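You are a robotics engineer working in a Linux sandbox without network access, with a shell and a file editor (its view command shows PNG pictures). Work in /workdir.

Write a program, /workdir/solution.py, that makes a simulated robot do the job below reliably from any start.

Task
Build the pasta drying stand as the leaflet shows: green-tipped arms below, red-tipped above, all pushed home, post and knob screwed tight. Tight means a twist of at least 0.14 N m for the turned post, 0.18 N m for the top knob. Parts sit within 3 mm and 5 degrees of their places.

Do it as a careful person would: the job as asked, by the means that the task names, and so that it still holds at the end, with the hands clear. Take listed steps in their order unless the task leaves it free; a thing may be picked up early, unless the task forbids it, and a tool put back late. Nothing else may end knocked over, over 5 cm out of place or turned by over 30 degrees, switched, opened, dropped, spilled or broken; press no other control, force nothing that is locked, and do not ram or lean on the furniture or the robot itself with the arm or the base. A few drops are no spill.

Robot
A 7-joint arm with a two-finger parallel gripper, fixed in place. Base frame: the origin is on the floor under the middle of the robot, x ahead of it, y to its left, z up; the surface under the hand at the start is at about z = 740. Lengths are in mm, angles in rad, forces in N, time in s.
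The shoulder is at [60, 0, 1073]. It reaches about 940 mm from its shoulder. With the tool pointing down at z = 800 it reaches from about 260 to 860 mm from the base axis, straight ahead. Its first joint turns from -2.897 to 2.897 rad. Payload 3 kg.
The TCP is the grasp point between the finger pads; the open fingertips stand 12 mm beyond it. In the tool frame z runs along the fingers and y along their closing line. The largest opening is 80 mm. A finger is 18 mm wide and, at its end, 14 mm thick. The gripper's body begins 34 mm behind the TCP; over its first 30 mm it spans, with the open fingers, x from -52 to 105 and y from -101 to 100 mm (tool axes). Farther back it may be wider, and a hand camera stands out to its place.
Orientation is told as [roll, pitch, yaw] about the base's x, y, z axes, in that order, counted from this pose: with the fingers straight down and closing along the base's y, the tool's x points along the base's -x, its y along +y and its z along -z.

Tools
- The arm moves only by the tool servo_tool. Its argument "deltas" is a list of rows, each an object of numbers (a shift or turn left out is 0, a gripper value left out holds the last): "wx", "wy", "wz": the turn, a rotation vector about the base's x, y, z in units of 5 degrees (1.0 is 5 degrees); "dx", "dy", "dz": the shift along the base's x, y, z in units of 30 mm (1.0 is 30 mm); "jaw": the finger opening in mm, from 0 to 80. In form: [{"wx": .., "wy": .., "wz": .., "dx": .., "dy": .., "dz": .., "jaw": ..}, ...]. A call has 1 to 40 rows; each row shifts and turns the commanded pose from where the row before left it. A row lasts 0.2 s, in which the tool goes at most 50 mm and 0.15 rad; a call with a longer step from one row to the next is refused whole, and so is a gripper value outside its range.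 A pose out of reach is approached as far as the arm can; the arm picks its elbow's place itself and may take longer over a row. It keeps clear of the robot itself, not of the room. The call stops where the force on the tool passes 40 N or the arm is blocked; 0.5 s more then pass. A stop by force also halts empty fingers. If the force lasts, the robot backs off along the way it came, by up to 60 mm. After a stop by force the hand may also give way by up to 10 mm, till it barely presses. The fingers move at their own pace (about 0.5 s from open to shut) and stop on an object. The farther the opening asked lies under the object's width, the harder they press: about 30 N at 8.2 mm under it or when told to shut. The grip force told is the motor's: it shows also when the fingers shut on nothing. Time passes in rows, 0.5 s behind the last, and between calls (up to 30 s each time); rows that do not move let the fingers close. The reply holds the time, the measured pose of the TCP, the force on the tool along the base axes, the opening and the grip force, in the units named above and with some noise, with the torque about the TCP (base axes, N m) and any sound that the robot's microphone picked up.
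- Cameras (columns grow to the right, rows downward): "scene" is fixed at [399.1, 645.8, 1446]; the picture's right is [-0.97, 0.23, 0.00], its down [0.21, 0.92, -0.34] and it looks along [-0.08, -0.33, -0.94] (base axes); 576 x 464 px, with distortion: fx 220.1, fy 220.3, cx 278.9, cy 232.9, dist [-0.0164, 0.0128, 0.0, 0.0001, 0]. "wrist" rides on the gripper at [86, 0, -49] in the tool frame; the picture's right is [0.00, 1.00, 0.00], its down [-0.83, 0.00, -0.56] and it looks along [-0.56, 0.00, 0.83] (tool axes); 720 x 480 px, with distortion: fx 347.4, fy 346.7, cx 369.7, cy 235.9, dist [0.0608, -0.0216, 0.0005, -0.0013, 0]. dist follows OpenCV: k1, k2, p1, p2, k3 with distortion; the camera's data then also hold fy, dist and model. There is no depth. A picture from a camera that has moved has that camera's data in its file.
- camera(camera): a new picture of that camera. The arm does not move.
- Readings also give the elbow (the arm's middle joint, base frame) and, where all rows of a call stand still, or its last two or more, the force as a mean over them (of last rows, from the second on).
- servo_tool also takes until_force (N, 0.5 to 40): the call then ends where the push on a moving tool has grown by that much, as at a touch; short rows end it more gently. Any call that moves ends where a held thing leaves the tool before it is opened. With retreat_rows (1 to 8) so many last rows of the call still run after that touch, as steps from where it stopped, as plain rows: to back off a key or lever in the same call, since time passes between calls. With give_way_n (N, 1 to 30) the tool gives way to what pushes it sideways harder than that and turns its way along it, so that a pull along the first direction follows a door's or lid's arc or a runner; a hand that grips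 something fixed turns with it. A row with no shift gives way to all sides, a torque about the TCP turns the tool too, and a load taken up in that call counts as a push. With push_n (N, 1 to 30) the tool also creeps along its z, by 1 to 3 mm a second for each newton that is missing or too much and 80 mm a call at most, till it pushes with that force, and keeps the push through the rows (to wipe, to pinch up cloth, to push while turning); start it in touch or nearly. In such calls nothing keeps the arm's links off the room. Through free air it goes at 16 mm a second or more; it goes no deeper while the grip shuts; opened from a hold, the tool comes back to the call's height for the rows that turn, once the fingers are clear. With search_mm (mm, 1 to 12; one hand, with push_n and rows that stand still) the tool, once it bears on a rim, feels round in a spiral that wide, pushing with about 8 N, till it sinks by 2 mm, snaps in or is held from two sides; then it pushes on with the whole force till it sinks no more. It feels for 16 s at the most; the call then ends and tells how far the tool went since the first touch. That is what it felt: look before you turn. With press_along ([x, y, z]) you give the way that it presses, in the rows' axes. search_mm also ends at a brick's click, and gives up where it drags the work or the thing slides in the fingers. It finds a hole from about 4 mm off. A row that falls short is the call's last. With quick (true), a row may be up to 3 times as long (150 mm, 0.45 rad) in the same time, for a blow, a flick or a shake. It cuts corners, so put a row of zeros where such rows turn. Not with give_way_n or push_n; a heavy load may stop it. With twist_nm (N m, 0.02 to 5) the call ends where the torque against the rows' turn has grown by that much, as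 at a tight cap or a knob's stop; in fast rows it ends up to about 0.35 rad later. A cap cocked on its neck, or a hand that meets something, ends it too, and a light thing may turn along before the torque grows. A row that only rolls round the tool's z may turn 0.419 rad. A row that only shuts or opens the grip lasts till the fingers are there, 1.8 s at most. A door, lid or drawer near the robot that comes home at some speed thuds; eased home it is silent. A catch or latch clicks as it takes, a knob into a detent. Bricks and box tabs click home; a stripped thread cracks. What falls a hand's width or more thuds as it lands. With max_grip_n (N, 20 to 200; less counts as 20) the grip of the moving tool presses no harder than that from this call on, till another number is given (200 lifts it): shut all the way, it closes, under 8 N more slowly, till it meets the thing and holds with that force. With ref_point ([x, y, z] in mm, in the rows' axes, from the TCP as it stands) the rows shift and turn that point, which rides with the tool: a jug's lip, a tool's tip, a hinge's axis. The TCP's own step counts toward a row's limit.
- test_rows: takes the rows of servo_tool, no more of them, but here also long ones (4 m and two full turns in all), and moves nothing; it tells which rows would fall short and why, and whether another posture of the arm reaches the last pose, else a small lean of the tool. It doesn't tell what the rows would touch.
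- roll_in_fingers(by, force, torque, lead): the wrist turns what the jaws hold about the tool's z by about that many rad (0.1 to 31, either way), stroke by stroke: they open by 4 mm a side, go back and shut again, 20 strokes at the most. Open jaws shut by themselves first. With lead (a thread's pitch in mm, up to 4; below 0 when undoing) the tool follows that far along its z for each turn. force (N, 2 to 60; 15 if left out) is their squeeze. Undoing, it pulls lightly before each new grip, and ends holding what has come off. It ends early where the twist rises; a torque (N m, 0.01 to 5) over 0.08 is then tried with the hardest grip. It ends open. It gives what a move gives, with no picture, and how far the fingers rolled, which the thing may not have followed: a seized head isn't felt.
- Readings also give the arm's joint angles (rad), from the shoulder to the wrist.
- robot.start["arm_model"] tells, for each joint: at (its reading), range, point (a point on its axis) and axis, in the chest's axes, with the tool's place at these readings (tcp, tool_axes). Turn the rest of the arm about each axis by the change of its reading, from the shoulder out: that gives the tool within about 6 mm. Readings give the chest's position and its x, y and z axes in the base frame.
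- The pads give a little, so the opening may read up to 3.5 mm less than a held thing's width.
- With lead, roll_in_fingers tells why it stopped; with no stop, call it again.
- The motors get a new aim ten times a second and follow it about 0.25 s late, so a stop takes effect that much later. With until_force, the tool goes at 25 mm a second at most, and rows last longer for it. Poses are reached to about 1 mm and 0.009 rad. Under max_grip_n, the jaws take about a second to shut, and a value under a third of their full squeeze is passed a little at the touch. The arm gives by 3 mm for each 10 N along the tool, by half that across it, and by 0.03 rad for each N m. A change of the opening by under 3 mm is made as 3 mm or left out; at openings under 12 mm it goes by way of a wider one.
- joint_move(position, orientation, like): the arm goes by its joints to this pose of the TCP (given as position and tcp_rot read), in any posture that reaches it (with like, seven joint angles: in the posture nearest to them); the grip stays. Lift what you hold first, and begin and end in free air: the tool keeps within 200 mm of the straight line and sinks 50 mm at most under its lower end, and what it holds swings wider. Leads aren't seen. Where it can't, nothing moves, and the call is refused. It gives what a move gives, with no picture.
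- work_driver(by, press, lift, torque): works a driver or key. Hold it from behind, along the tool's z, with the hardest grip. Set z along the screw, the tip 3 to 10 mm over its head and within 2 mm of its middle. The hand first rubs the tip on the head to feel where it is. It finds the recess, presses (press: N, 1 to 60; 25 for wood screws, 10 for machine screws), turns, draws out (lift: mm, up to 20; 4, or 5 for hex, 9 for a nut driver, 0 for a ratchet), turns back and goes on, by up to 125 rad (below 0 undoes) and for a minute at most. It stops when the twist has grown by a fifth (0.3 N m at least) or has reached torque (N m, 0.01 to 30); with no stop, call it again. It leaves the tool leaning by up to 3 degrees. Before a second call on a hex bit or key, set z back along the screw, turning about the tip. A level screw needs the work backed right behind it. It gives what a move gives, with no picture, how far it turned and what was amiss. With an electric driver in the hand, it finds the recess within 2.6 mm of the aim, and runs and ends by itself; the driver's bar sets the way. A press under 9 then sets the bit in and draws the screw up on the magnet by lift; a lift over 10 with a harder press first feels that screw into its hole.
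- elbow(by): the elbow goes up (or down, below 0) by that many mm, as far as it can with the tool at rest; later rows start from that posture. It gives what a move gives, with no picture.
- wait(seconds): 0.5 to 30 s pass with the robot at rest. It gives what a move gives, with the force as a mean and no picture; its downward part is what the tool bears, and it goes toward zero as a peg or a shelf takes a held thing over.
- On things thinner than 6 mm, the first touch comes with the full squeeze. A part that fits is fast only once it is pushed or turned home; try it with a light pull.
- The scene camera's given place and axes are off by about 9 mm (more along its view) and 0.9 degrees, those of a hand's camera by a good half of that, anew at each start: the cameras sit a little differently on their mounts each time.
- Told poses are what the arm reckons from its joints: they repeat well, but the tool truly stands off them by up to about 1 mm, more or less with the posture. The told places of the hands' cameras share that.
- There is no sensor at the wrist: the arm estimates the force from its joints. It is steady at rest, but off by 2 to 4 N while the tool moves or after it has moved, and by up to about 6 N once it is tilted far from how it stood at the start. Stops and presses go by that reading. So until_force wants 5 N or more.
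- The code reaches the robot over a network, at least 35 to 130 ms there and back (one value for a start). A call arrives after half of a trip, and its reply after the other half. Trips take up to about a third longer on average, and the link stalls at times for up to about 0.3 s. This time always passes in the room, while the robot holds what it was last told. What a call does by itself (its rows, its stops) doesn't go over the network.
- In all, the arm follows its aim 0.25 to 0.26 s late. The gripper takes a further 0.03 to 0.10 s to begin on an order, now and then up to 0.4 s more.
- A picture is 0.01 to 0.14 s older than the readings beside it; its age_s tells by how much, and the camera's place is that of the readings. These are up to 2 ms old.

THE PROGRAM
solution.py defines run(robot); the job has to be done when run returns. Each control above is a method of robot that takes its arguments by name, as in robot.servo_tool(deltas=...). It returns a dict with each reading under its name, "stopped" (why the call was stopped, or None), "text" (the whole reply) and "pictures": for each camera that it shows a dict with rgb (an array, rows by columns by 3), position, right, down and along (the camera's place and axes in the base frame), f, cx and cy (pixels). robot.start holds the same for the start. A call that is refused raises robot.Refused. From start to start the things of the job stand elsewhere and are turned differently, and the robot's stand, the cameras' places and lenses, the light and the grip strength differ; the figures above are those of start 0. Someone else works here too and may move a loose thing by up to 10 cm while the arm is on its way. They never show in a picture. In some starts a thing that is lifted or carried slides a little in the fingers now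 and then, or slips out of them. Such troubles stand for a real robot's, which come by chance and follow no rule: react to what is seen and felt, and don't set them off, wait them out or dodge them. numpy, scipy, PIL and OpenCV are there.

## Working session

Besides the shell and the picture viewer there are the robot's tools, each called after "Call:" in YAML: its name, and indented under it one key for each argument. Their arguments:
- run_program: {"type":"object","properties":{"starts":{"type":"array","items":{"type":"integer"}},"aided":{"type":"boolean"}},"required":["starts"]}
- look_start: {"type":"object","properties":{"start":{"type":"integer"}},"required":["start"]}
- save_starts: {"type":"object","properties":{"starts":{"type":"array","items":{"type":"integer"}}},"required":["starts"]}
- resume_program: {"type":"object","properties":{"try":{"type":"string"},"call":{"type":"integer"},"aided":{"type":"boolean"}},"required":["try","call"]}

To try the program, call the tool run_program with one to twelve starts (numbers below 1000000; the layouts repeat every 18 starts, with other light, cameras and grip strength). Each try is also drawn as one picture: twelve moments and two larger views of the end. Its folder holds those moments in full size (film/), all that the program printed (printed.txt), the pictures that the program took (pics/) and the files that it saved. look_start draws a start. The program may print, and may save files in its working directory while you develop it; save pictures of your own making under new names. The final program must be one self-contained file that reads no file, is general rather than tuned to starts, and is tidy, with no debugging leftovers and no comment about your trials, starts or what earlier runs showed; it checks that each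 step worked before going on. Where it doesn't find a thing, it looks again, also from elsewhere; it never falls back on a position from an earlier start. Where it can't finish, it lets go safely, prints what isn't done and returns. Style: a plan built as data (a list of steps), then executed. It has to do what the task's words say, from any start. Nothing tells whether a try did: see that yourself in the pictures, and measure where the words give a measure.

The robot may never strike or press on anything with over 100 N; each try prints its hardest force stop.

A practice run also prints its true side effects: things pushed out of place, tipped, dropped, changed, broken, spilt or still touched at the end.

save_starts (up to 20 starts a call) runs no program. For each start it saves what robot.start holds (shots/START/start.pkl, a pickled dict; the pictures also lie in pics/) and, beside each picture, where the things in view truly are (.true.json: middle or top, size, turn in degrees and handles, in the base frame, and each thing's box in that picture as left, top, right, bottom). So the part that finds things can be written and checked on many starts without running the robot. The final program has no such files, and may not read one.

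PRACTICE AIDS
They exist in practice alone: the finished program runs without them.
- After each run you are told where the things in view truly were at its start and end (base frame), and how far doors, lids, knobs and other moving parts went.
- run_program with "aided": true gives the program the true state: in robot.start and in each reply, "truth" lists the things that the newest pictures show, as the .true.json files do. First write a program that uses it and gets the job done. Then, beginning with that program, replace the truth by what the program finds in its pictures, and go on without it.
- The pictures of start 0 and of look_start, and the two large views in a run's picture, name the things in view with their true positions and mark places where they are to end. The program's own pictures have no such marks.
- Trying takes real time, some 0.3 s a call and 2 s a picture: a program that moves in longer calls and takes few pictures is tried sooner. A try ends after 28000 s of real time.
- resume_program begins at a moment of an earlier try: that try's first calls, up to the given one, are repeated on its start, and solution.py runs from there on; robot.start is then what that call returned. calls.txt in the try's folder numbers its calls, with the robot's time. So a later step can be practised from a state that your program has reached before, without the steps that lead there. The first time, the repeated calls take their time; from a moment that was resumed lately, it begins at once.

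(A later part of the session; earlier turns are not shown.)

View /workdir/dev/sc0.png

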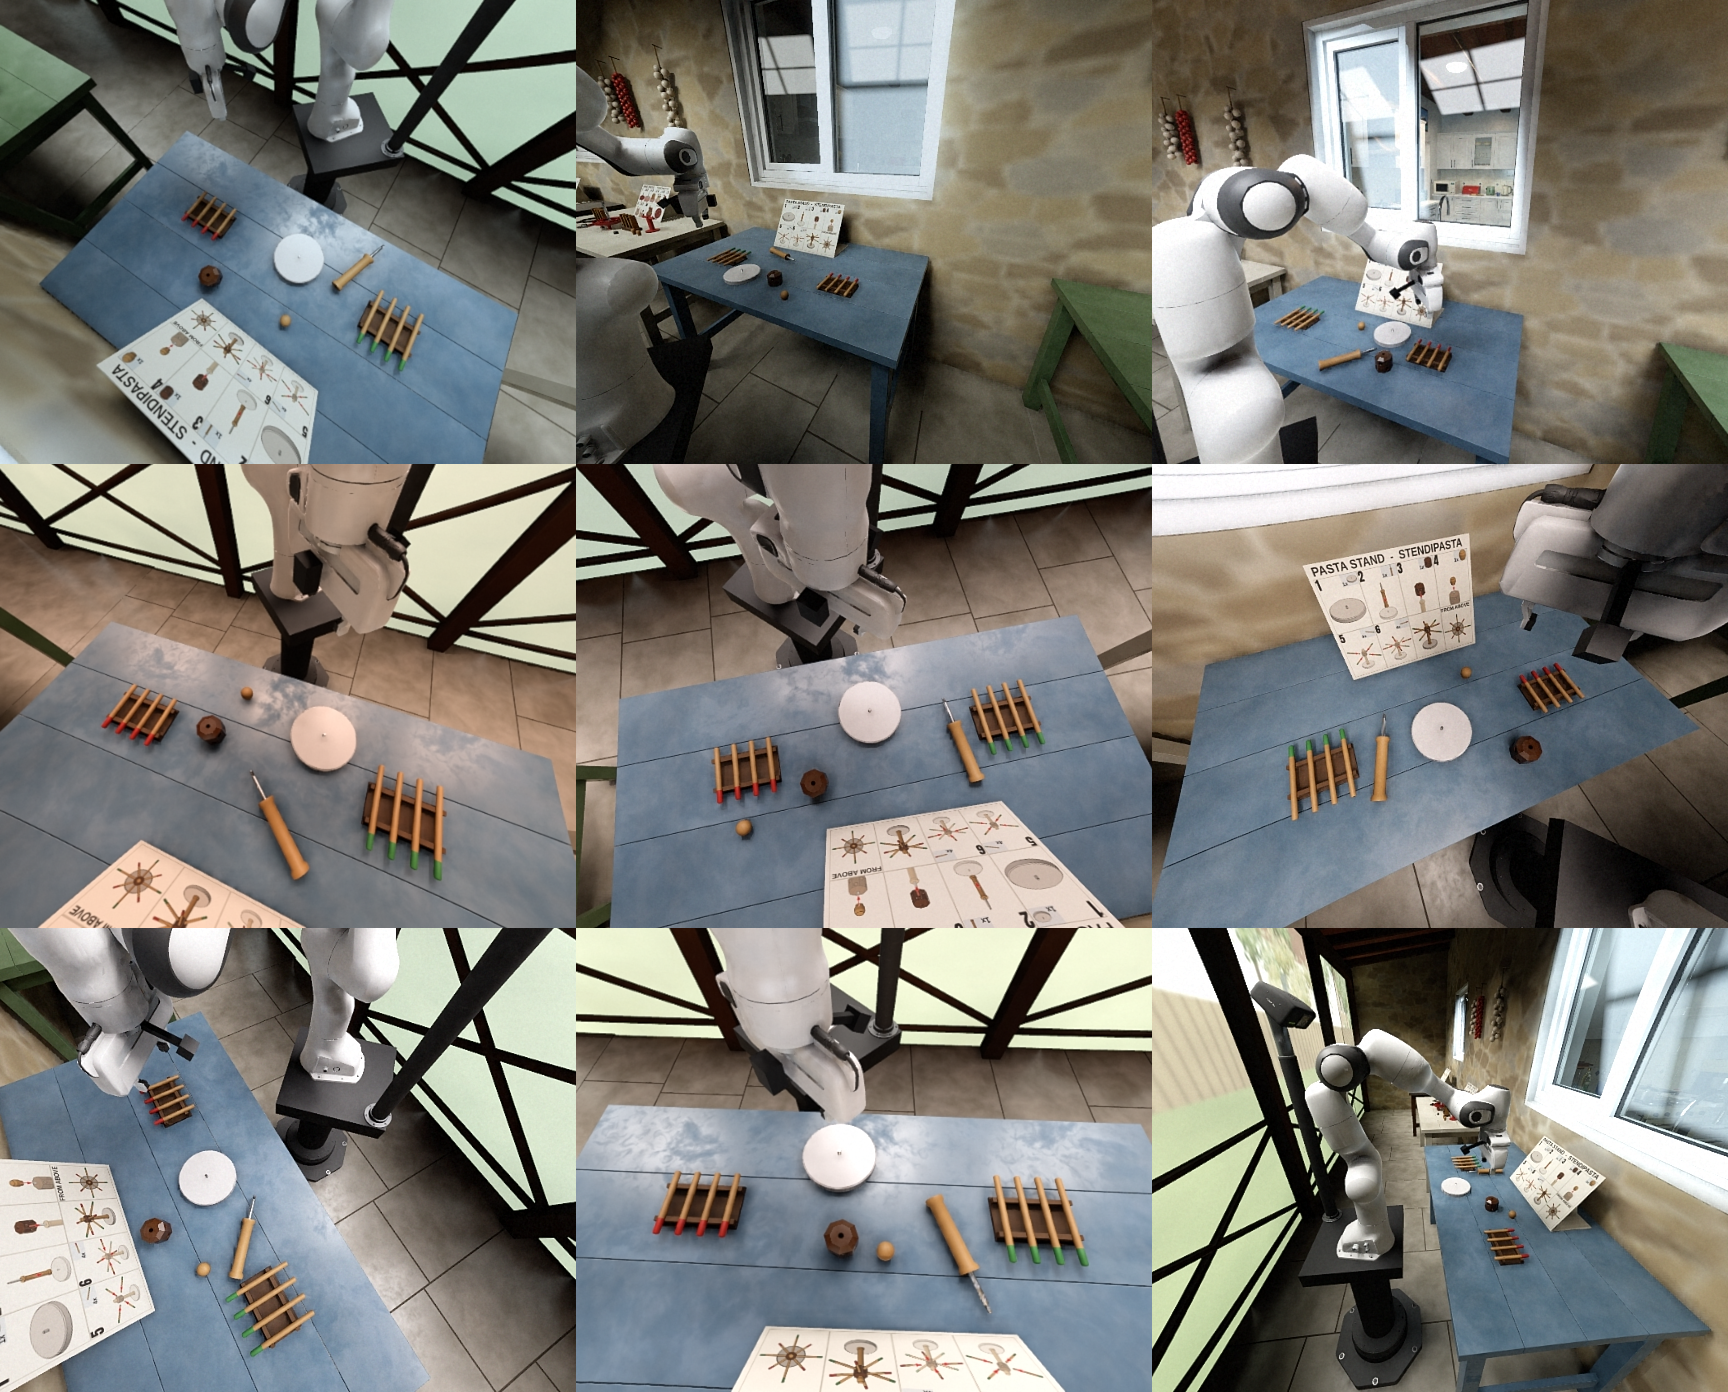

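View /workdir/dev/wr0.png

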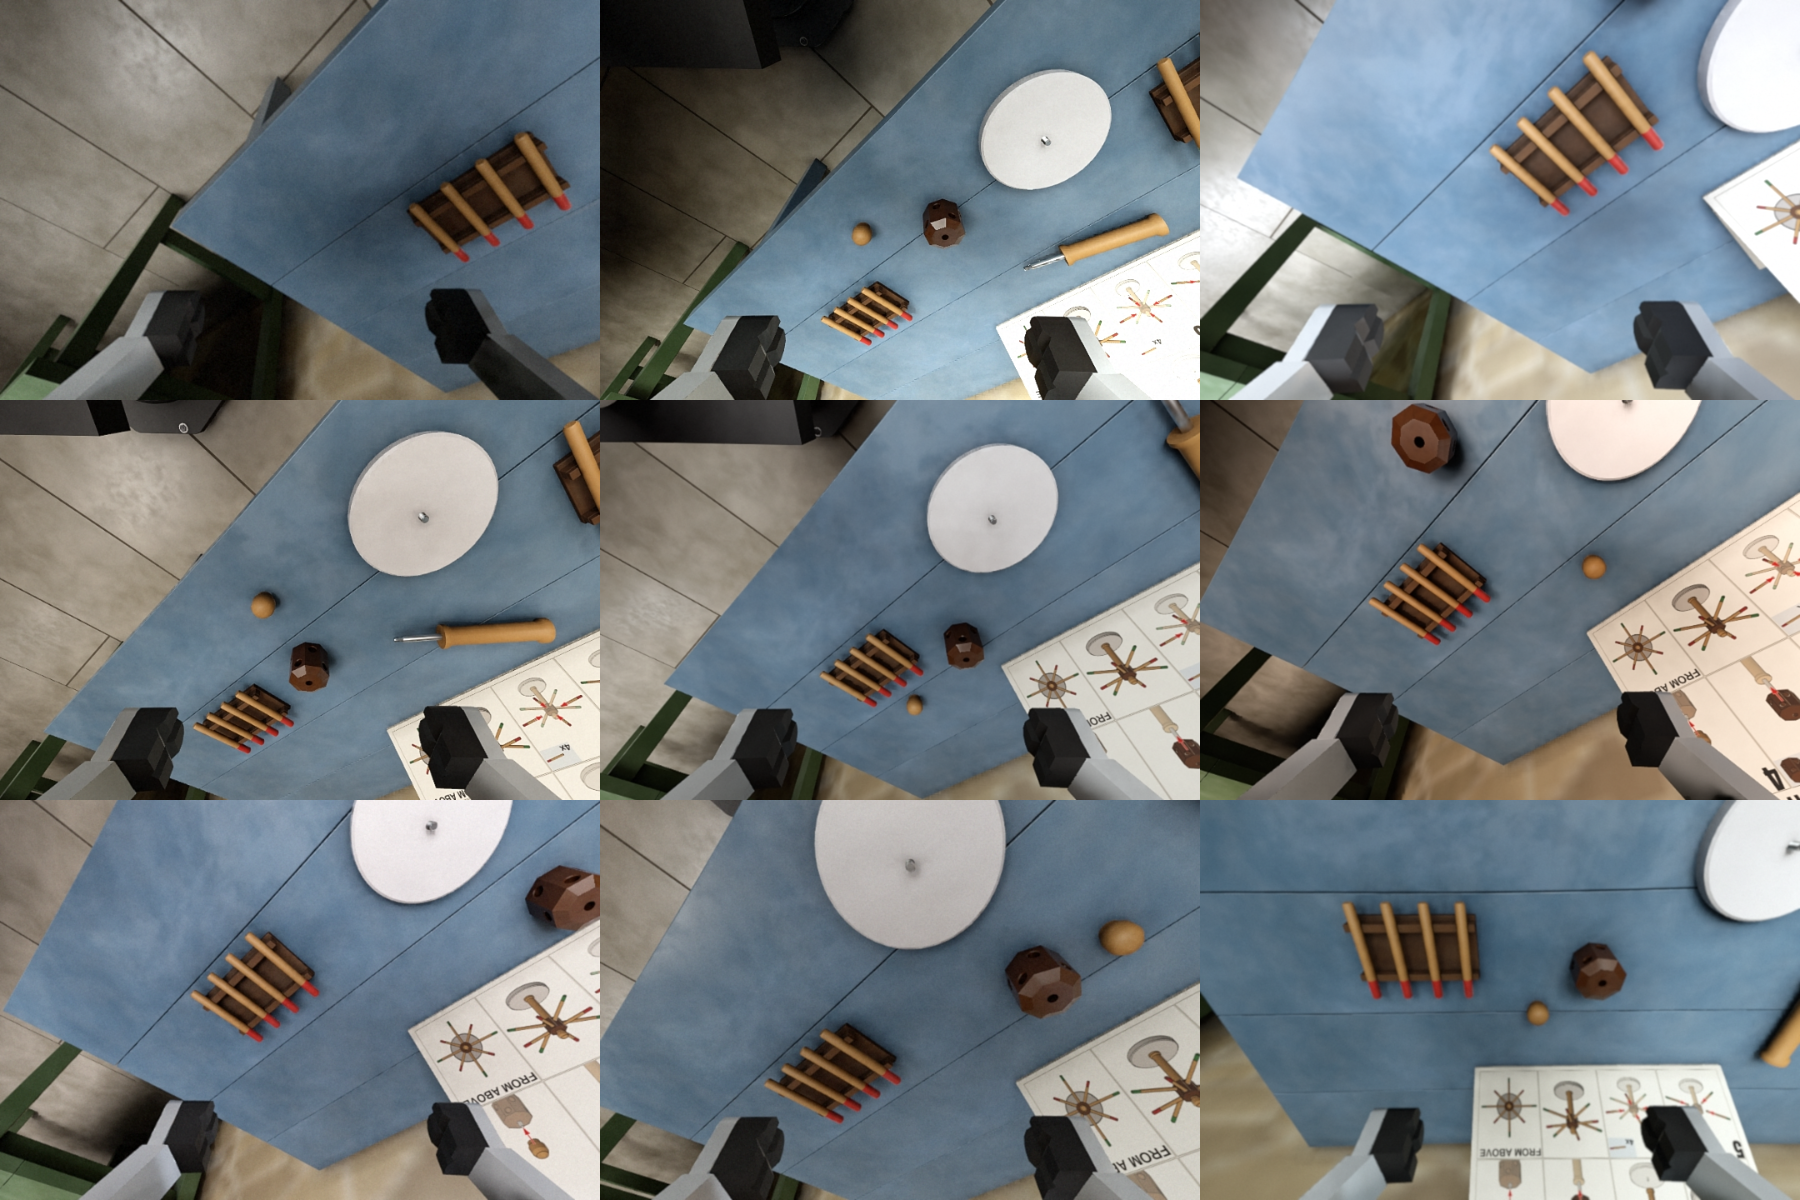

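View /workdir/dev/wr1.png

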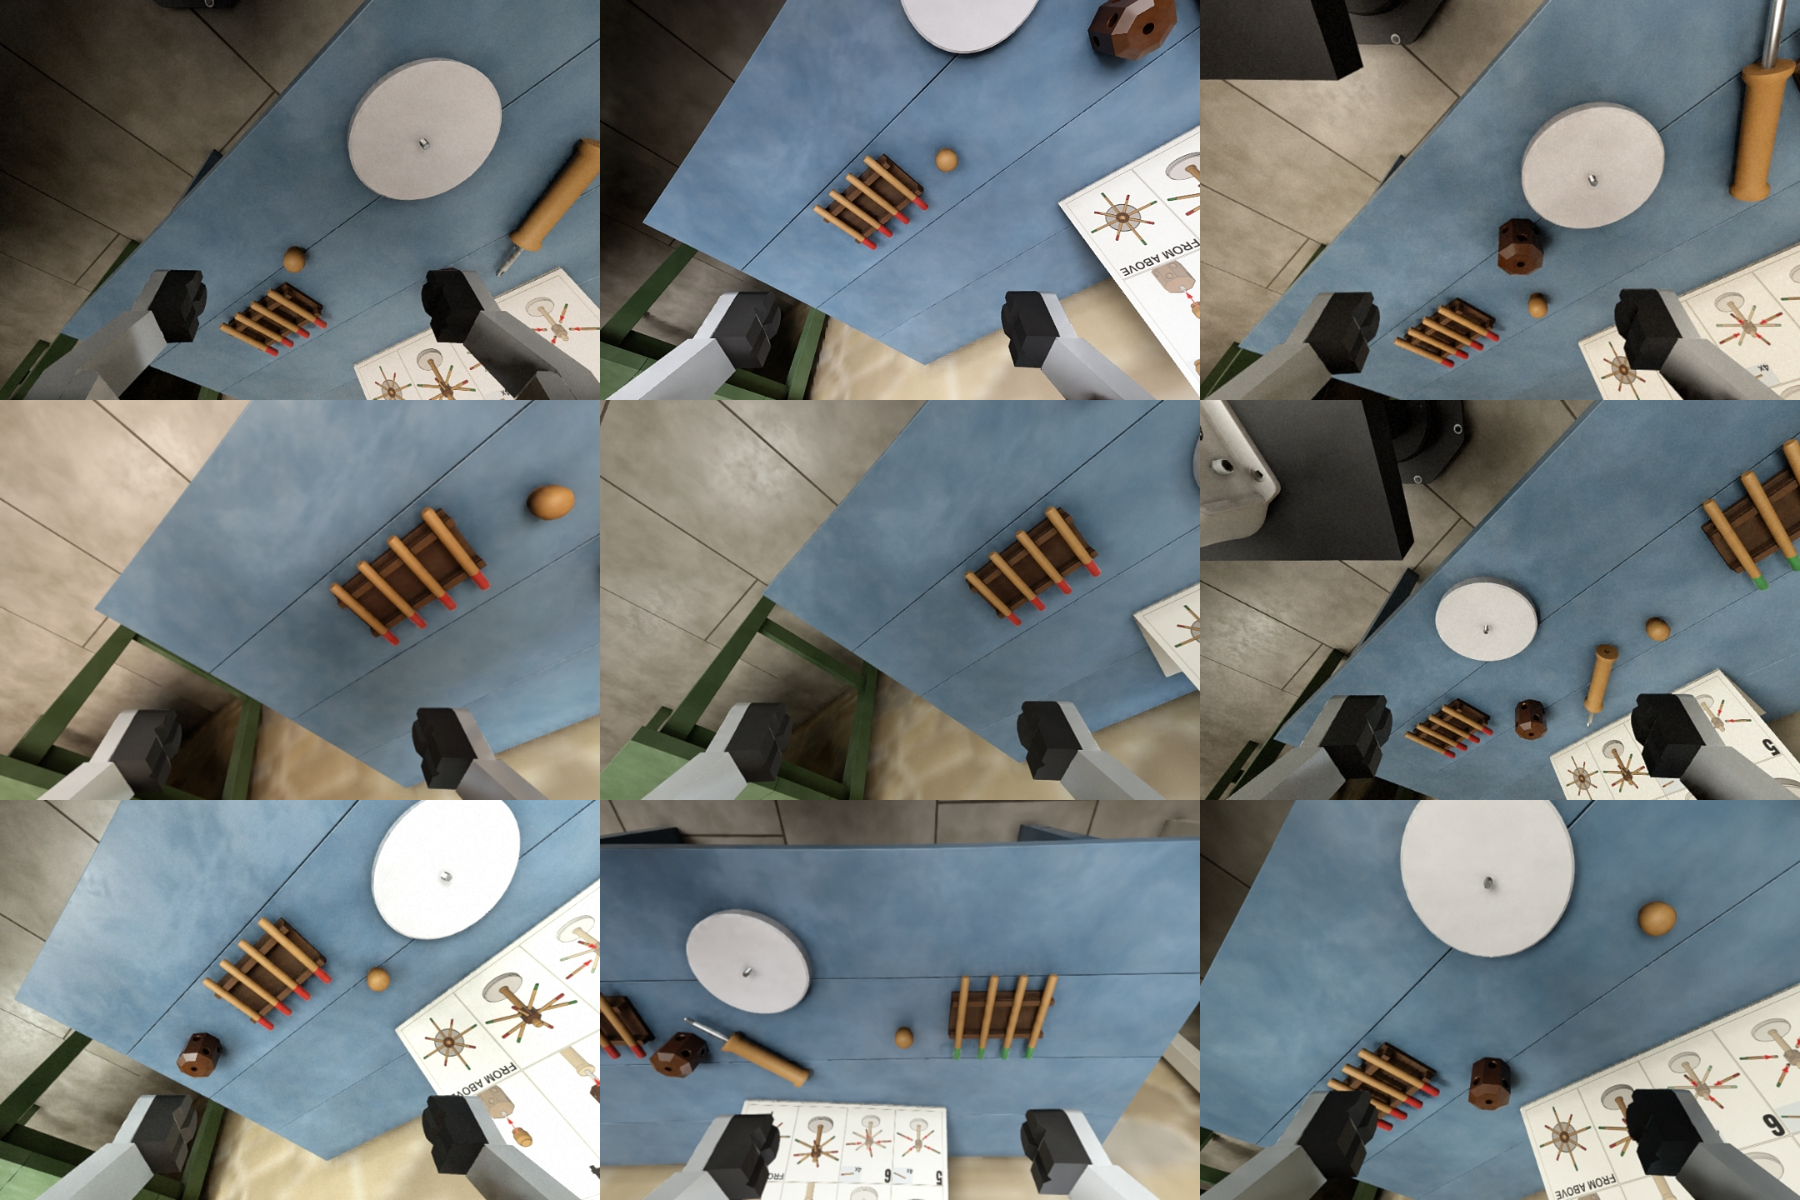

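```bash
cd /workdir; cat > dev/lib0.py <<'E'
import numpy as np, cv2, json, pickle
from scipy.spatial.transform import Rotation as Rot
R0=np.diag([-1.,1.,-1.])
def unit(v):
    v=np.asarray(v,float); return v/np.linalg.norm(v)
def rot_of(rpy): return Rot.from_euler('xyz',rpy).as_matrix()@R0
def rpy_of(R): return Rot.from_matrix(R@R0).as_euler('xyz')
def rz(a): return Rot.from_rotvec([0,0,a]).as_matrix()
def rv(v): return Rot.from_rotvec(v).as_matrix()
CAM_P=np.array([86.,0,-49]); 
CAM_R=np.array([[0,1,0],[-0.8272,0,-0.5619],[-0.5619,0,0.8272]]).T
def look_pose(eye,target,down):
    a=unit(np.asarray(target,float)-eye); d=np.asarray(down,float); d=unit(d-a*(a@d)); r=np.cross(d,a)
    R=np.column_stack([r,d,a])@CAM_R.T
    R=Rot.from_matrix(R).as_matrix()
    return np.asarray(eye,float)-R@CAM_P,R
class Arm:
    def __init__(s,robot):
        s.r=robot; s.last=robot.start; s.truth={}
        s.note(robot.start)
    def note(s,r):
        s.last=r; s.p=np.array(r['position'],float); s.R=rot_of(r['tcp_rot'])
        return r
    def rows(s,p,R,step=45,astep=0.13,p0=None,R0_=None,jaw=None):
        p0=s.p if p0 is None else p0; Ra=s.R if R0_ is None else R0_
        d=np.asarray(p,float)-p0; w=Rot.from_matrix(R@Ra.T).as_rotvec()
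        n=int(max(1,np.ceil(np.linalg.norm(d)/step),np.ceil(np.linalg.norm(w)/astep)))
        d=d/n/30; w=np.degrees(w)/n/5
        row=dict(dx=d[0],dy=d[1],dz=d[2],wx=w[0],wy=w[1],wz=w[2])
        row={k:float(v) for k,v in row.items()}
        if jaw is not None: row['jaw']=float(jaw)
        return [dict(row) for _ in range(n)]
    def go(s,p,R=None,step=45,astep=0.13,jaw=None,**kw):
        R=s.R if R is None else R
        rows=s.rows(p,R,step,astep,jaw=jaw)
        for i in range(0,len(rows),40):
            r=s.note(s.r.servo_tool(deltas=rows[i:i+40],**kw))
            if r['stopped']: break
        return r
    def jm(s,p,R,like=None):
        kw={} if like is None else dict(like=[float(x) for x in like])
        return s.note(s.r.joint_move(position=[float(x) for x in p],orientation=[float(x) for x in rpy_of(R)],**kw))
    def pic(s,cam='wrist'):
        r=s.r.camera(camera=cam)
        return r['pictures'][cam]
E
cat dev/lib0.py > solution.py; cat >> solution.py <<'E'
def run(robot):
    a=Arm(robot)
    print([k for k in robot.start])
    print(robot.start.get('truth'))
    print([x for x in dir(robot) if not x.startswith('_')])
    # start 7
    L=np.array([432,786,873.]); n=np.array([np.cos(np.radians(-44-90)),np.sin(np.radians(-44-90)),0]); t=np.array([-n[1],n[0],0])
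    nn=unit(n*0.8+np.array([0,0,0.6]))
    r=a.go(a.p+[0,0,100]); print(r['text']); print(r.keys(), r['pictures'].keys())
    for off,dist,up in ((0,300,0),(-110,190,45),(110,190,45),(-110,190,-45),(110,190,-45)):
        u=np.cross(nn,t); u*=np.sign(u[2])
        T=L+t*off+u*up
        p,R=look_pose(T+nn*dist,T,[0,0,-1]) 
        R=R
        # camera upside down keeps the hand above
        p,R=look_pose(T+nn*dist,T,[0,0,1])
        try:
            r=a.jm(p,R); print(p,r['text'])
            a.pic()
        except robot.Refused as e: print('refused',e)
E
```

```text
(no output)
```

Call:
run_program:
  starts: [7]
  aided: true

```text
start 7: the program ran to its end; ended at 9 s after 10 calls; force stops 0; side effects: none; picture: runs/003_start7/film.png
truly, at the start (base frame, mm): marble foot middle [213.0, 412.0, 758.0], turned -61.0 degrees; arm hub middle [329.0, 552.0, 768.0], turned 21.0 degrees; long green-tipped arm middle [-20.0, 819.0, 764.0], turned -45.0 degrees; long green-tipped arm middle [10.0, 789.0, 764.0], turned -45.0 degrees; long green-tipped arm middle [39.0, 759.0, 764.0], turned -45.0 degrees; long green-tipped arm middle [69.0, 730.0, 764.0], turned -45.0 degrees; short red-tipped arm middle [447.0, 352.0, 764.0], turned -45.0 degrees; short red-tipped arm middle [477.0, 323.0, 764.0], turned -45.0 degrees; short red-tipped arm middle [506.0, 293.0, 764.0], turned -45.0 degrees; short red-tipped arm middle [536.0, 263.0, 764.0], turned -45.0 degrees; turned post middle [182.0, 712.0, 758.0], turned 67.0 degrees; top knob middle [283.0, 620.0, 757.0], turned 157.0 degrees; leaflet middle [432.0, 786.0, 873.0], turned -44.0 degrees
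truly, at the end (base frame, mm): arm hub middle [329.0, 552.0, 768.0], turned 21.0 degrees; long green-tipped arm middle [-20.0, 819.0, 764.0], turned -45.0 degrees; long green-tipped arm middle [10.0, 789.0, 764.0], turned -45.0 degrees; long green-tipped arm middle [39.0, 759.0, 764.0], turned -45.0 degrees; long green-tipped arm middle [69.0, 730.0, 764.0], turned -45.0 degrees; turned post middle [182.0, 712.0, 758.0], turned 67.0 degrees; top knob middle [283.0, 620.0, 757.0], turned 157.0 degrees; leaflet middle [432.0, 786.0, 873.0], turned -44.0 degrees
entre': [432.0, 786.0, 873.0], 'size': [420.0, 193.0, 265.0], 'yaw': -44.0, 'tilt': 0, 'foot_top_z': [740.0, 1005.0]}]
['Refused', 'start']
t: 1.2
position: [255.8, 408.1, 1088.7]
tcp_rot: [0.0, 0.0, 0.002]
wrist_force: [-1.7, 1.2, 0.6]
ft_torque: [-0.09, -0.29, -0.06]
finger_gap: 80.0
finger_force: 0.1
joint angles: [1.094, -0.3, 0.028, 2.349, 0.009, 1.093, 1.115]
elbow: [50.9, -12.0, 1398.8]
joints allow a turn about the tool's z of: [1.047, -5.585]
chest position: [0.0, 0.2, 1073.1]
chest axes: [[1.0, 0.0, 0.0], [0.0, 1.0, -0.0001], [0.0, 0.0001, 1.0]]
dict_keys(['stopped', 'text', 't', 'position', 'tcp_rot', 'wrist_force', 'ft_torque', 'finger_gap', 'finger_force', 'joint angles', 'elbow', "joints allow a turn about the tool's z of", 'chest position', 'chest axes', 'truth', 'pictures']) dict_keys([])
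[ 332.83684779  683.31354987 1034.57108122] t: 3.1
position: [333.3, 683.1, 1034.6]
tcp_rot: [-0.002, -0.325, 0.803]
wrist_force: [-1.8, 0.7, 0.6]
ft_torque: [-0.01, -0.22, -0.07]
finger_gap: 80.0
finger_force: 0.0
joint angles: [1.262, 0.464, -0.059, 1.611, -0.147, 0.775, 0.499]
elbow: [130.2, 203.0, 1319.1]
chest position: [0.0, 0.2, 1073.1]
chest axes: [[1.0, 0.0001, 0.0], [-0.0001, 1.0, 0.0], [0.0, 0.0, 1.0]]
refused it found no way there; nothing moved
[ 491.84993843  689.62520616 1004.57108122] t: 4.7
position: [492.0, 689.7, 1004.4]
tcp_rot: [0.0, -0.327, 0.803]
wrist_force: [-0.5, 0.4, 0.1]
ft_torque: [-0.08, -0.3, 0.01]
finger_gap: 80.0
finger_force: 0.0
joint angles: [1.045, 0.768, -0.035, 1.194, -0.061, 0.86, 0.253]
elbow: [202.1, 240.1, 1243.0]
chest position: [0.0, 0.1, 1073.1]
chest axes: [[1.0, -0.0002, 0.0], [0.0002, 1.0, 0.0], [0.0, 0.0, 1.0]]
[296.08363035 803.60569844 932.57108122] t: 6.7
position: [297.1, 803.2, 932.6]
tcp_rot: [0.004, -0.327, 0.801]
wrist_force: [-1.5, -0.1, 0.1]
ft_torque: [-0.07, -0.18, -0.01]
finger_gap: 80.0
finger_force: 0.2
joint angles: [1.389, 0.988, -0.141, 0.99, -0.051, 0.883, 0.552]
elbow: [126.9, 302.1, 1179.1]
chest position: [0.0, 0.1, 1073.1]
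chest axes: [[1.0, 0.0, 0.0], [0.0, 1.0, 0.0], [0.0, 0.0, 1.0]]
[454.33838642 650.78085694 932.57108122] t: 9.2
position: [453.7, 651.4, 932.3]
tcp_rot: [0.003, -0.329, 0.803]
wrist_force: [-1.1, -0.4, -0.7]
ft_torque: [-0.04, -0.32, -0.18]
finger_gap: 80.0
finger_force: 0.2
joint angles: [1.178, 0.667, -0.171, 1.574, 0.045, 0.586, 0.223]
elbow: [172.1, 234.0, 1270.9]
chest position: [0.0, 0.1, 1073.1]
chest axes: [[1.0, 0.0, 0.0], [0.0, 1.0, 0.0], [0.0, 0.0, 1.0]]
```

```bash
cd /workdir; ls -R runs/003_start7; cat runs/003_start7/calls.txt; cat > dev/mont.py <<'E'
import sys,cv2,numpy as np
out=sys.argv[1]; cols=int(sys.argv[2]); sc=float(sys.argv[3]); fs=sys.argv[4:]
ims=[cv2.imread(f) for f in fs]
w,h=int(ims[0].shape[1]*sc),int(ims[0].shape[0]*sc)
L=[]
for f,i in zip(fs,ims):
    i=cv2.resize(i,(w,h),interpolation=cv2.INTER_AREA if sc<1 else cv2.INTER_CUBIC); cv2.putText(i,f.split('/')[-1][:-4],(4,14),0,0.5,(0,255,255),1); L.append(i)
while len(L)%cols: L.append(np.zeros_like(L[0]))
cv2.imwrite(out,np.vstack([np.hstack(L[i:i+cols]) for i in range(0,len(L),cols)]))
E
python3 - <<'E'
import cv2,glob,numpy as np
fs=sorted(glob.glob('/workdir/runs/003_start7/pics/*wrist.png'))[-4:]
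ims=[cv2.rotate(cv2.imread(f),cv2.ROTATE_180) for f in fs]
cv2.imwrite('/workdir/dev/m.png',np.vstack([np.hstack(ims[:2]),np.hstack(ims[2:])]))
E
```

```text
runs/003_start7:
calls.txt
film
film.png
pics
printed.txt
solution.py

runs/003_start7/film:
00_0s.png
01_0s.png
02_0s.png
03_7s.png
04_7s.png
05_7s.png
06_7s.png
07_7s.png
08_7s.png
09_9s.png
10_9s.png
11_9s.png

runs/003_start7/pics:
000_scene.json
000_scene.png
000_wrist.json
000_wrist.png
003_wrist.json
003_wrist.png
006_wrist.json
006_wrist.png
009_wrist.json
009_wrist.png
011_wrist.json
011_wrist.png
1 1.2 s servo_tool
2 3.1 s joint_move
3 3.2 s camera
4 4.7 s joint_move
5 4.7 s camera
6 6.7 s joint_move
7 6.8 s camera
8 9.2 s joint_move
9 9.3 s camera
```

View /workdir/dev/m.png

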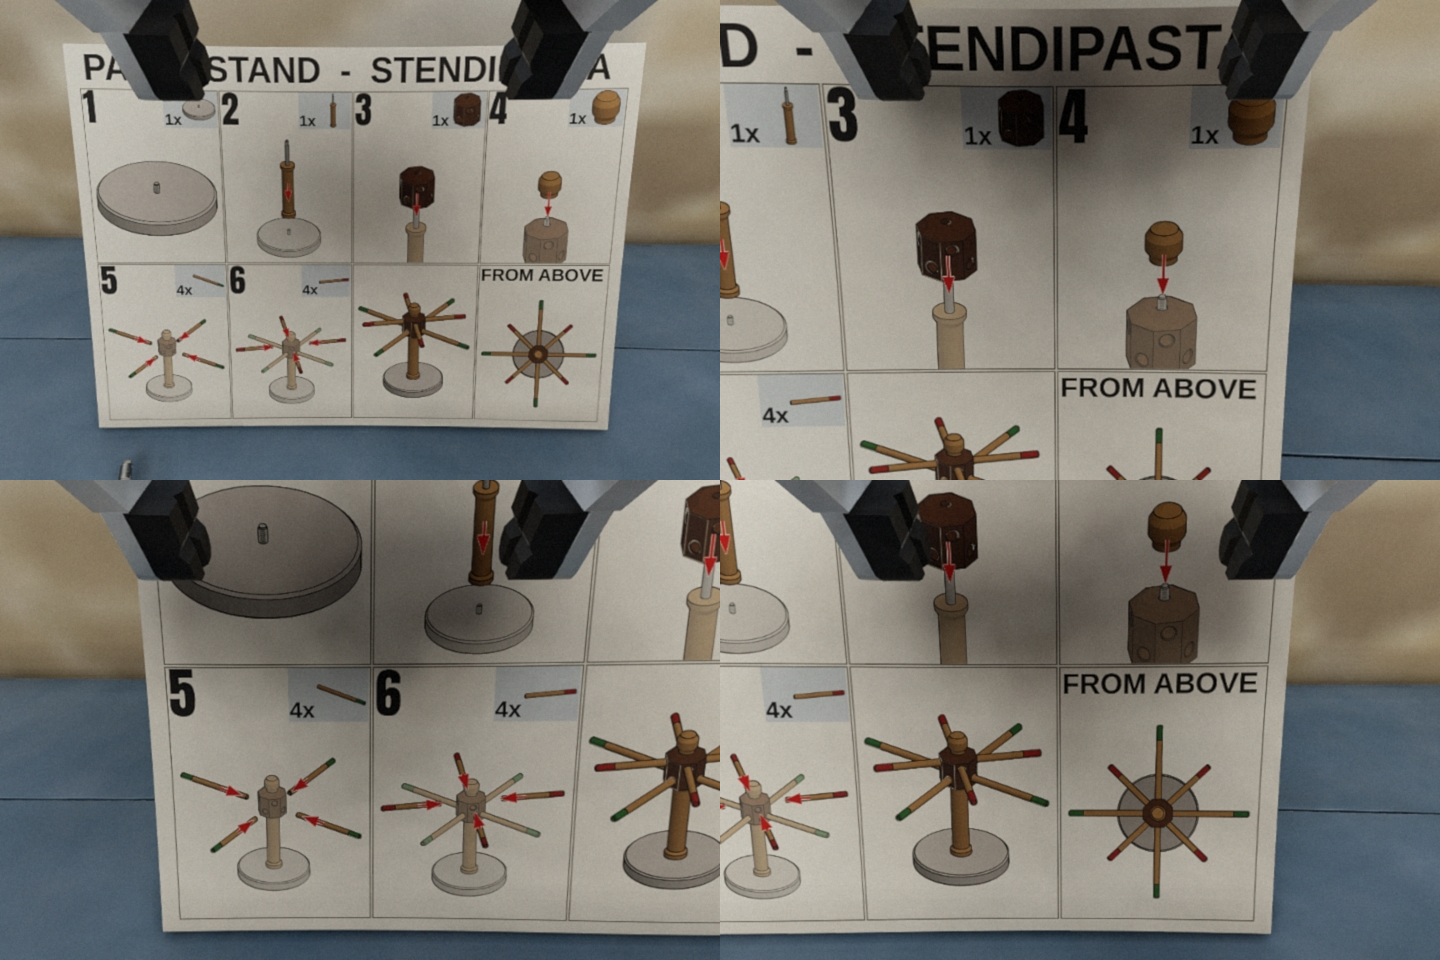

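```bash
cd /workdir; python3 - <<'E'
import pickle
for s in range(18):
    p=pickle.load(open(f'shots/{s}/start.pkl','rb'))['pictures']['wrist']
    print(s,p['f'],p['fy'],p['cx'],p['cy'],p['dist'])
E
cat dev/lib0.py > solution.py; cat >> solution.py <<'E'
def run(robot):
    a=Arm(robot)
    hub=np.array([383,446,768.]); knob=np.array([412,315,757.]); foot=np.array([242,568,765.]); post=np.array([437,691,758.])
    def view(T,az,el,dist,name,flip=False):
        az,el=np.radians([az,el]); d=np.array([np.cos(az)*np.cos(el),np.sin(az)*np.cos(el),-np.sin(el)])
        down=np.array([np.cos(az)*np.sin(el),np.sin(az)*np.sin(el),np.cos(el)])
        p,R=look_pose(T-d*dist,T,down)
        try:
            if a.p[2]<950: a.go(a.p+[0,0,960-a.p[2]])
            r=a.jm([p[0],p[1],max(p[2],960)],R)
            r=a.go(p,R,step=30)
            print(name,p.round(),r['stopped'],a.p,r['joint angles'])
            pic=a.pic(); pickle.dump((pic,a.p,a.R),open(name+'.pkl','wb'))
        except robot.Refused as e: print(name,'refused',e)
    view(hub,24,25,150,'hub0')
    view(hub,69,25,150,'hub1')
    view(hub,0,56,170,'hub2')
    view(hub,45,88,190,'hub3')
    view(knob,20,20,150,'knob0')
    view(knob,20,56,170,'knob1')
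    view(foot,70,20,200,'foot0')
    view(foot,70,88,220,'foot1')
    view(post,30,88,220,'post0')
    view(post,30,45,220,'post1')
    view(np.array([633,308,764.]),45,88,220,'red0')
    view(np.array([633,308,764.]),-45,30,220,'red1')
    view(np.array([166,774,764.]),45,56,220,'green0')
    view(np.array([166,774,764.]),45,25,220,'green1')
E
```

```text
0 347.4 346.7 369.7 235.9 [ 0.0608 -0.0216  0.0005 -0.0013  0.    ]
1 347.4 346.7 369.7 235.9 [ 0.0608 -0.0216  0.0005 -0.0013  0.    ]
2 347.4 346.7 369.7 235.9 [ 0.0608 -0.0216  0.0005 -0.0013  0.    ]
3 347.4 346.7 369.7 235.9 [ 0.0608 -0.0216  0.0005 -0.0013  0.    ]
4 347.4 346.7 369.7 235.9 [ 0.0608 -0.0216  0.0005 -0.0013  0.    ]
5 347.4 346.7 369.7 235.9 [ 0.0608 -0.0216  0.0005 -0.0013  0.    ]
6 347.4 346.7 369.7 235.9 [ 0.0608 -0.0216  0.0005 -0.0013  0.    ]
7 347.4 346.7 369.7 235.9 [ 0.0608 -0.0216  0.0005 -0.0013  0.    ]
8 347.4 346.7 369.7 235.9 [ 0.0608 -0.0216  0.0005 -0.0013  0.    ]
9 347.4 346.7 369.7 235.9 [ 0.0608 -0.0216  0.0005 -0.0013  0.    ]
10 347.4 346.7 369.7 235.9 [ 0.0608 -0.0216  0.0005 -0.0013  0.    ]
11 347.4 346.7 369.7 235.9 [ 0.0608 -0.0216  0.0005 -0.0013  0.    ]
12 347.4 346.7 369.7 235.9 [ 0.0608 -0.0216  0.0005 -0.0013  0.    ]
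13 347.4 346.7 369.7 235.9 [ 0.0608 -0.0216  0.0005 -0.0013  0.    ]
14 347.4 346.7 369.7 235.9 [ 0.0608 -0.0216  0.0005 -0.0013  0.    ]
15 347.4 346.7 369.7 235.9 [ 0.0608 -0.0216  0.0005 -0.0013  0.    ]
16 347.4 346.7 369.7 235.9 [ 0.0608 -0.0216  0.0005 -0.0013  0.    ]
17 347.4 346.7 369.7 235.9 [ 0.0608 -0.0216  0.0005 -0.0013  0.    ]
```

Call:
run_program:
  starts: [1]
  aided: true

```text
start 1: the program ran to its end; ended at 57 s after 49 calls; force stops 0; side effects: none; picture: runs/004_start1/film.png
truly, at the start (base frame, mm): marble foot middle [242.0, 568.0, 758.0], turned 49.0 degrees; arm hub middle [383.0, 446.0, 768.0], turned 24.0 degrees; long green-tipped arm middle [121.0, 819.0, 764.0], turned -45.0 degrees; long green-tipped arm middle [151.0, 789.0, 764.0], turned -45.0 degrees; long green-tipped arm middle [181.0, 759.0, 764.0], turned -45.0 degrees; long green-tipped arm middle [211.0, 730.0, 764.0], turned -45.0 degrees; short red-tipped arm middle [588.0, 352.0, 764.0], turned -45.0 degrees; short red-tipped arm middle [618.0, 323.0, 764.0], turned -45.0 degrees; short red-tipped arm middle [648.0, 293.0, 764.0], turned -45.0 degrees; short red-tipped arm middle [677.0, 263.0, 764.0], turned -45.0 degrees; turned post middle [437.0, 691.0, 758.0], turned -60.0 degrees; top knob middle [412.0, 315.0, 757.0], turned -142.0 degrees
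truly, at the end (base frame, mm): marble foot middle [242.0, 568.0, 758.0], turned 49.0 degrees; arm hub middle [383.0, 446.0, 768.0], turned 24.0 degrees; long green-tipped arm middle [121.0, 819.0, 764.0], turned -45.0 degrees; long green-tipped arm middle [151.0, 789.0, 764.0], turned -45.0 degrees; long green-tipped arm middle [181.0, 759.0, 764.0], turned -45.0 degrees; long green-tipped arm middle [211.0, 730.0, 764.0], turned -45.0 degrees; short red-tipped arm middle [588.0, 352.0, 764.0], turned -45.0 degrees; short red-tipped arm middle [618.0, 323.0, 764.0], turned -45.0 degrees; short red-tipped arm middle [648.0, 293.0, 764.0], turned -45.0 degrees; short red-tipped arm middle [677.0, 263.0, 764.0], turned -45.0 degrees; turned post middle [437.0, 691.0, 758.0], turned -60.0 degrees; top knob middle [412.0, 315.0, 757.0], turned -142.0 degrees
hub0 [349. 431. 833.] None [348.1 431.3 833.8] [0.295, 0.407, 0.639, 2.37, -1.754, 0.457, 2.063]
hub1 [370. 411. 833.] None [369.  411.9 833.3] [-0.143, 0.634, 0.827, 2.302, -2.082, 0.12, 1.335]
hub2 [374. 446. 860.] None [373.8 446.3 859.6] [0.213, 0.45, 0.728, 2.213, -0.489, 0.649, 1.288]
hub3 [411. 474. 871.] None [411.5 473.8 871. ] [0.553, 0.775, 0.461, 1.496, -0.208, 1.508, 0.278]
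knob0 [372. 300. 819.] None [371.2 301.4 818.9] [-1.337, -0.593, 2.292, 2.831, 0.009, -0.578, 0.799]
knob1 [403. 312. 849.] None [403.1 312.7 848.8] [0.445, 0.192, 0.276, 2.519, -0.119, 0.44, 0.475]
foot0 [211. 484. 844.] None [212.1 484.1 844.5] [0.836, 0.45, 0.546, 2.625, 0.482, -0.574, -0.456]
foot1 [255. 605. 898.] None [255.5 605.  897.6] [1.243, 0.85, 0.016, 1.19, 0.005, 1.663, 0.031]
post0 refused it found no way there; nothing moved
post1 [383. 660. 882.] None [384.2 660.  881.5] [1.244, 0.723, -0.138, 1.559, -0.026, 0.712, 0.641]
red0 refused it found no way there; nothing moved
red1 [568. 373. 867.] None [567.7 373.  866.5] [1.456, 0.707, -0.791, 1.937, 0.047, 0.67, 1.546]
green0 [140. 748. 897.] None [139.3 747.7 897.3] [1.496, 0.838, -0.045, 1.251, 0.042, 1.056, 0.654]
green1 [ 95. 703. 859.] None [ 96.  702.6 858.9] [1.81, 0.66, -0.305, 1.841, -0.627, 0.34, 1.377]
```

```bash
cd /workdir; ls runs/004_start1 runs/004_start1/pics | head -80; python3 - <<'E'
import cv2,glob,numpy as np,pickle
def L(n): return cv2.rotate(pickle.load(open(f'/workdir/runs/004_start1/{n}.pkl','rb'))[0]['rgb'][...,::-1],cv2.ROTATE_180)
ims=[cv2.resize(L(n)[120:360,230:470],None,fx=2.3,fy=2.3,interpolation=cv2.INTER_CUBIC) for n in 'hub0 hub1 hub2 hub3 knob0 knob1'.split()]
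cv2.imwrite('/workdir/dev/m.png',np.vstack([np.hstack(ims[:3]),np.hstack(ims[3:])]))
ims=[L(n) for n in 'foot0 foot1 post1 red1 green0 green1'.split()]
cv2.imwrite('/workdir/dev/m2.png',np.vstack([np.hstack(ims[:2]),np.hstack(ims[2:4]),np.hstack(ims[4:])]))
E
```

```text
runs/004_start1:
calls.txt
film
film.png
foot0.pkl
foot1.pkl
green0.pkl
green1.pkl
hub0.pkl
hub1.pkl
hub2.pkl
hub3.pkl
knob0.pkl
knob1.pkl
pics
post1.pkl
printed.txt
red1.pkl
solution.py

runs/004_start1/pics:
000_scene.json
000_scene.png
000_wrist.json
000_wrist.png
003_wrist.json
003_wrist.png
008_wrist.json
008_wrist.png
013_wrist.json
013_wrist.png
018_wrist.json
018_wrist.png
023_wrist.json
023_wrist.png
028_wrist.json
028_wrist.png
033_wrist.json
033_wrist.png
038_wrist.json
038_wrist.png
043_wrist.json
043_wrist.png
049_wrist.json
049_wrist.png
054_wrist.json
054_wrist.png
059_wrist.json
059_wrist.png
```

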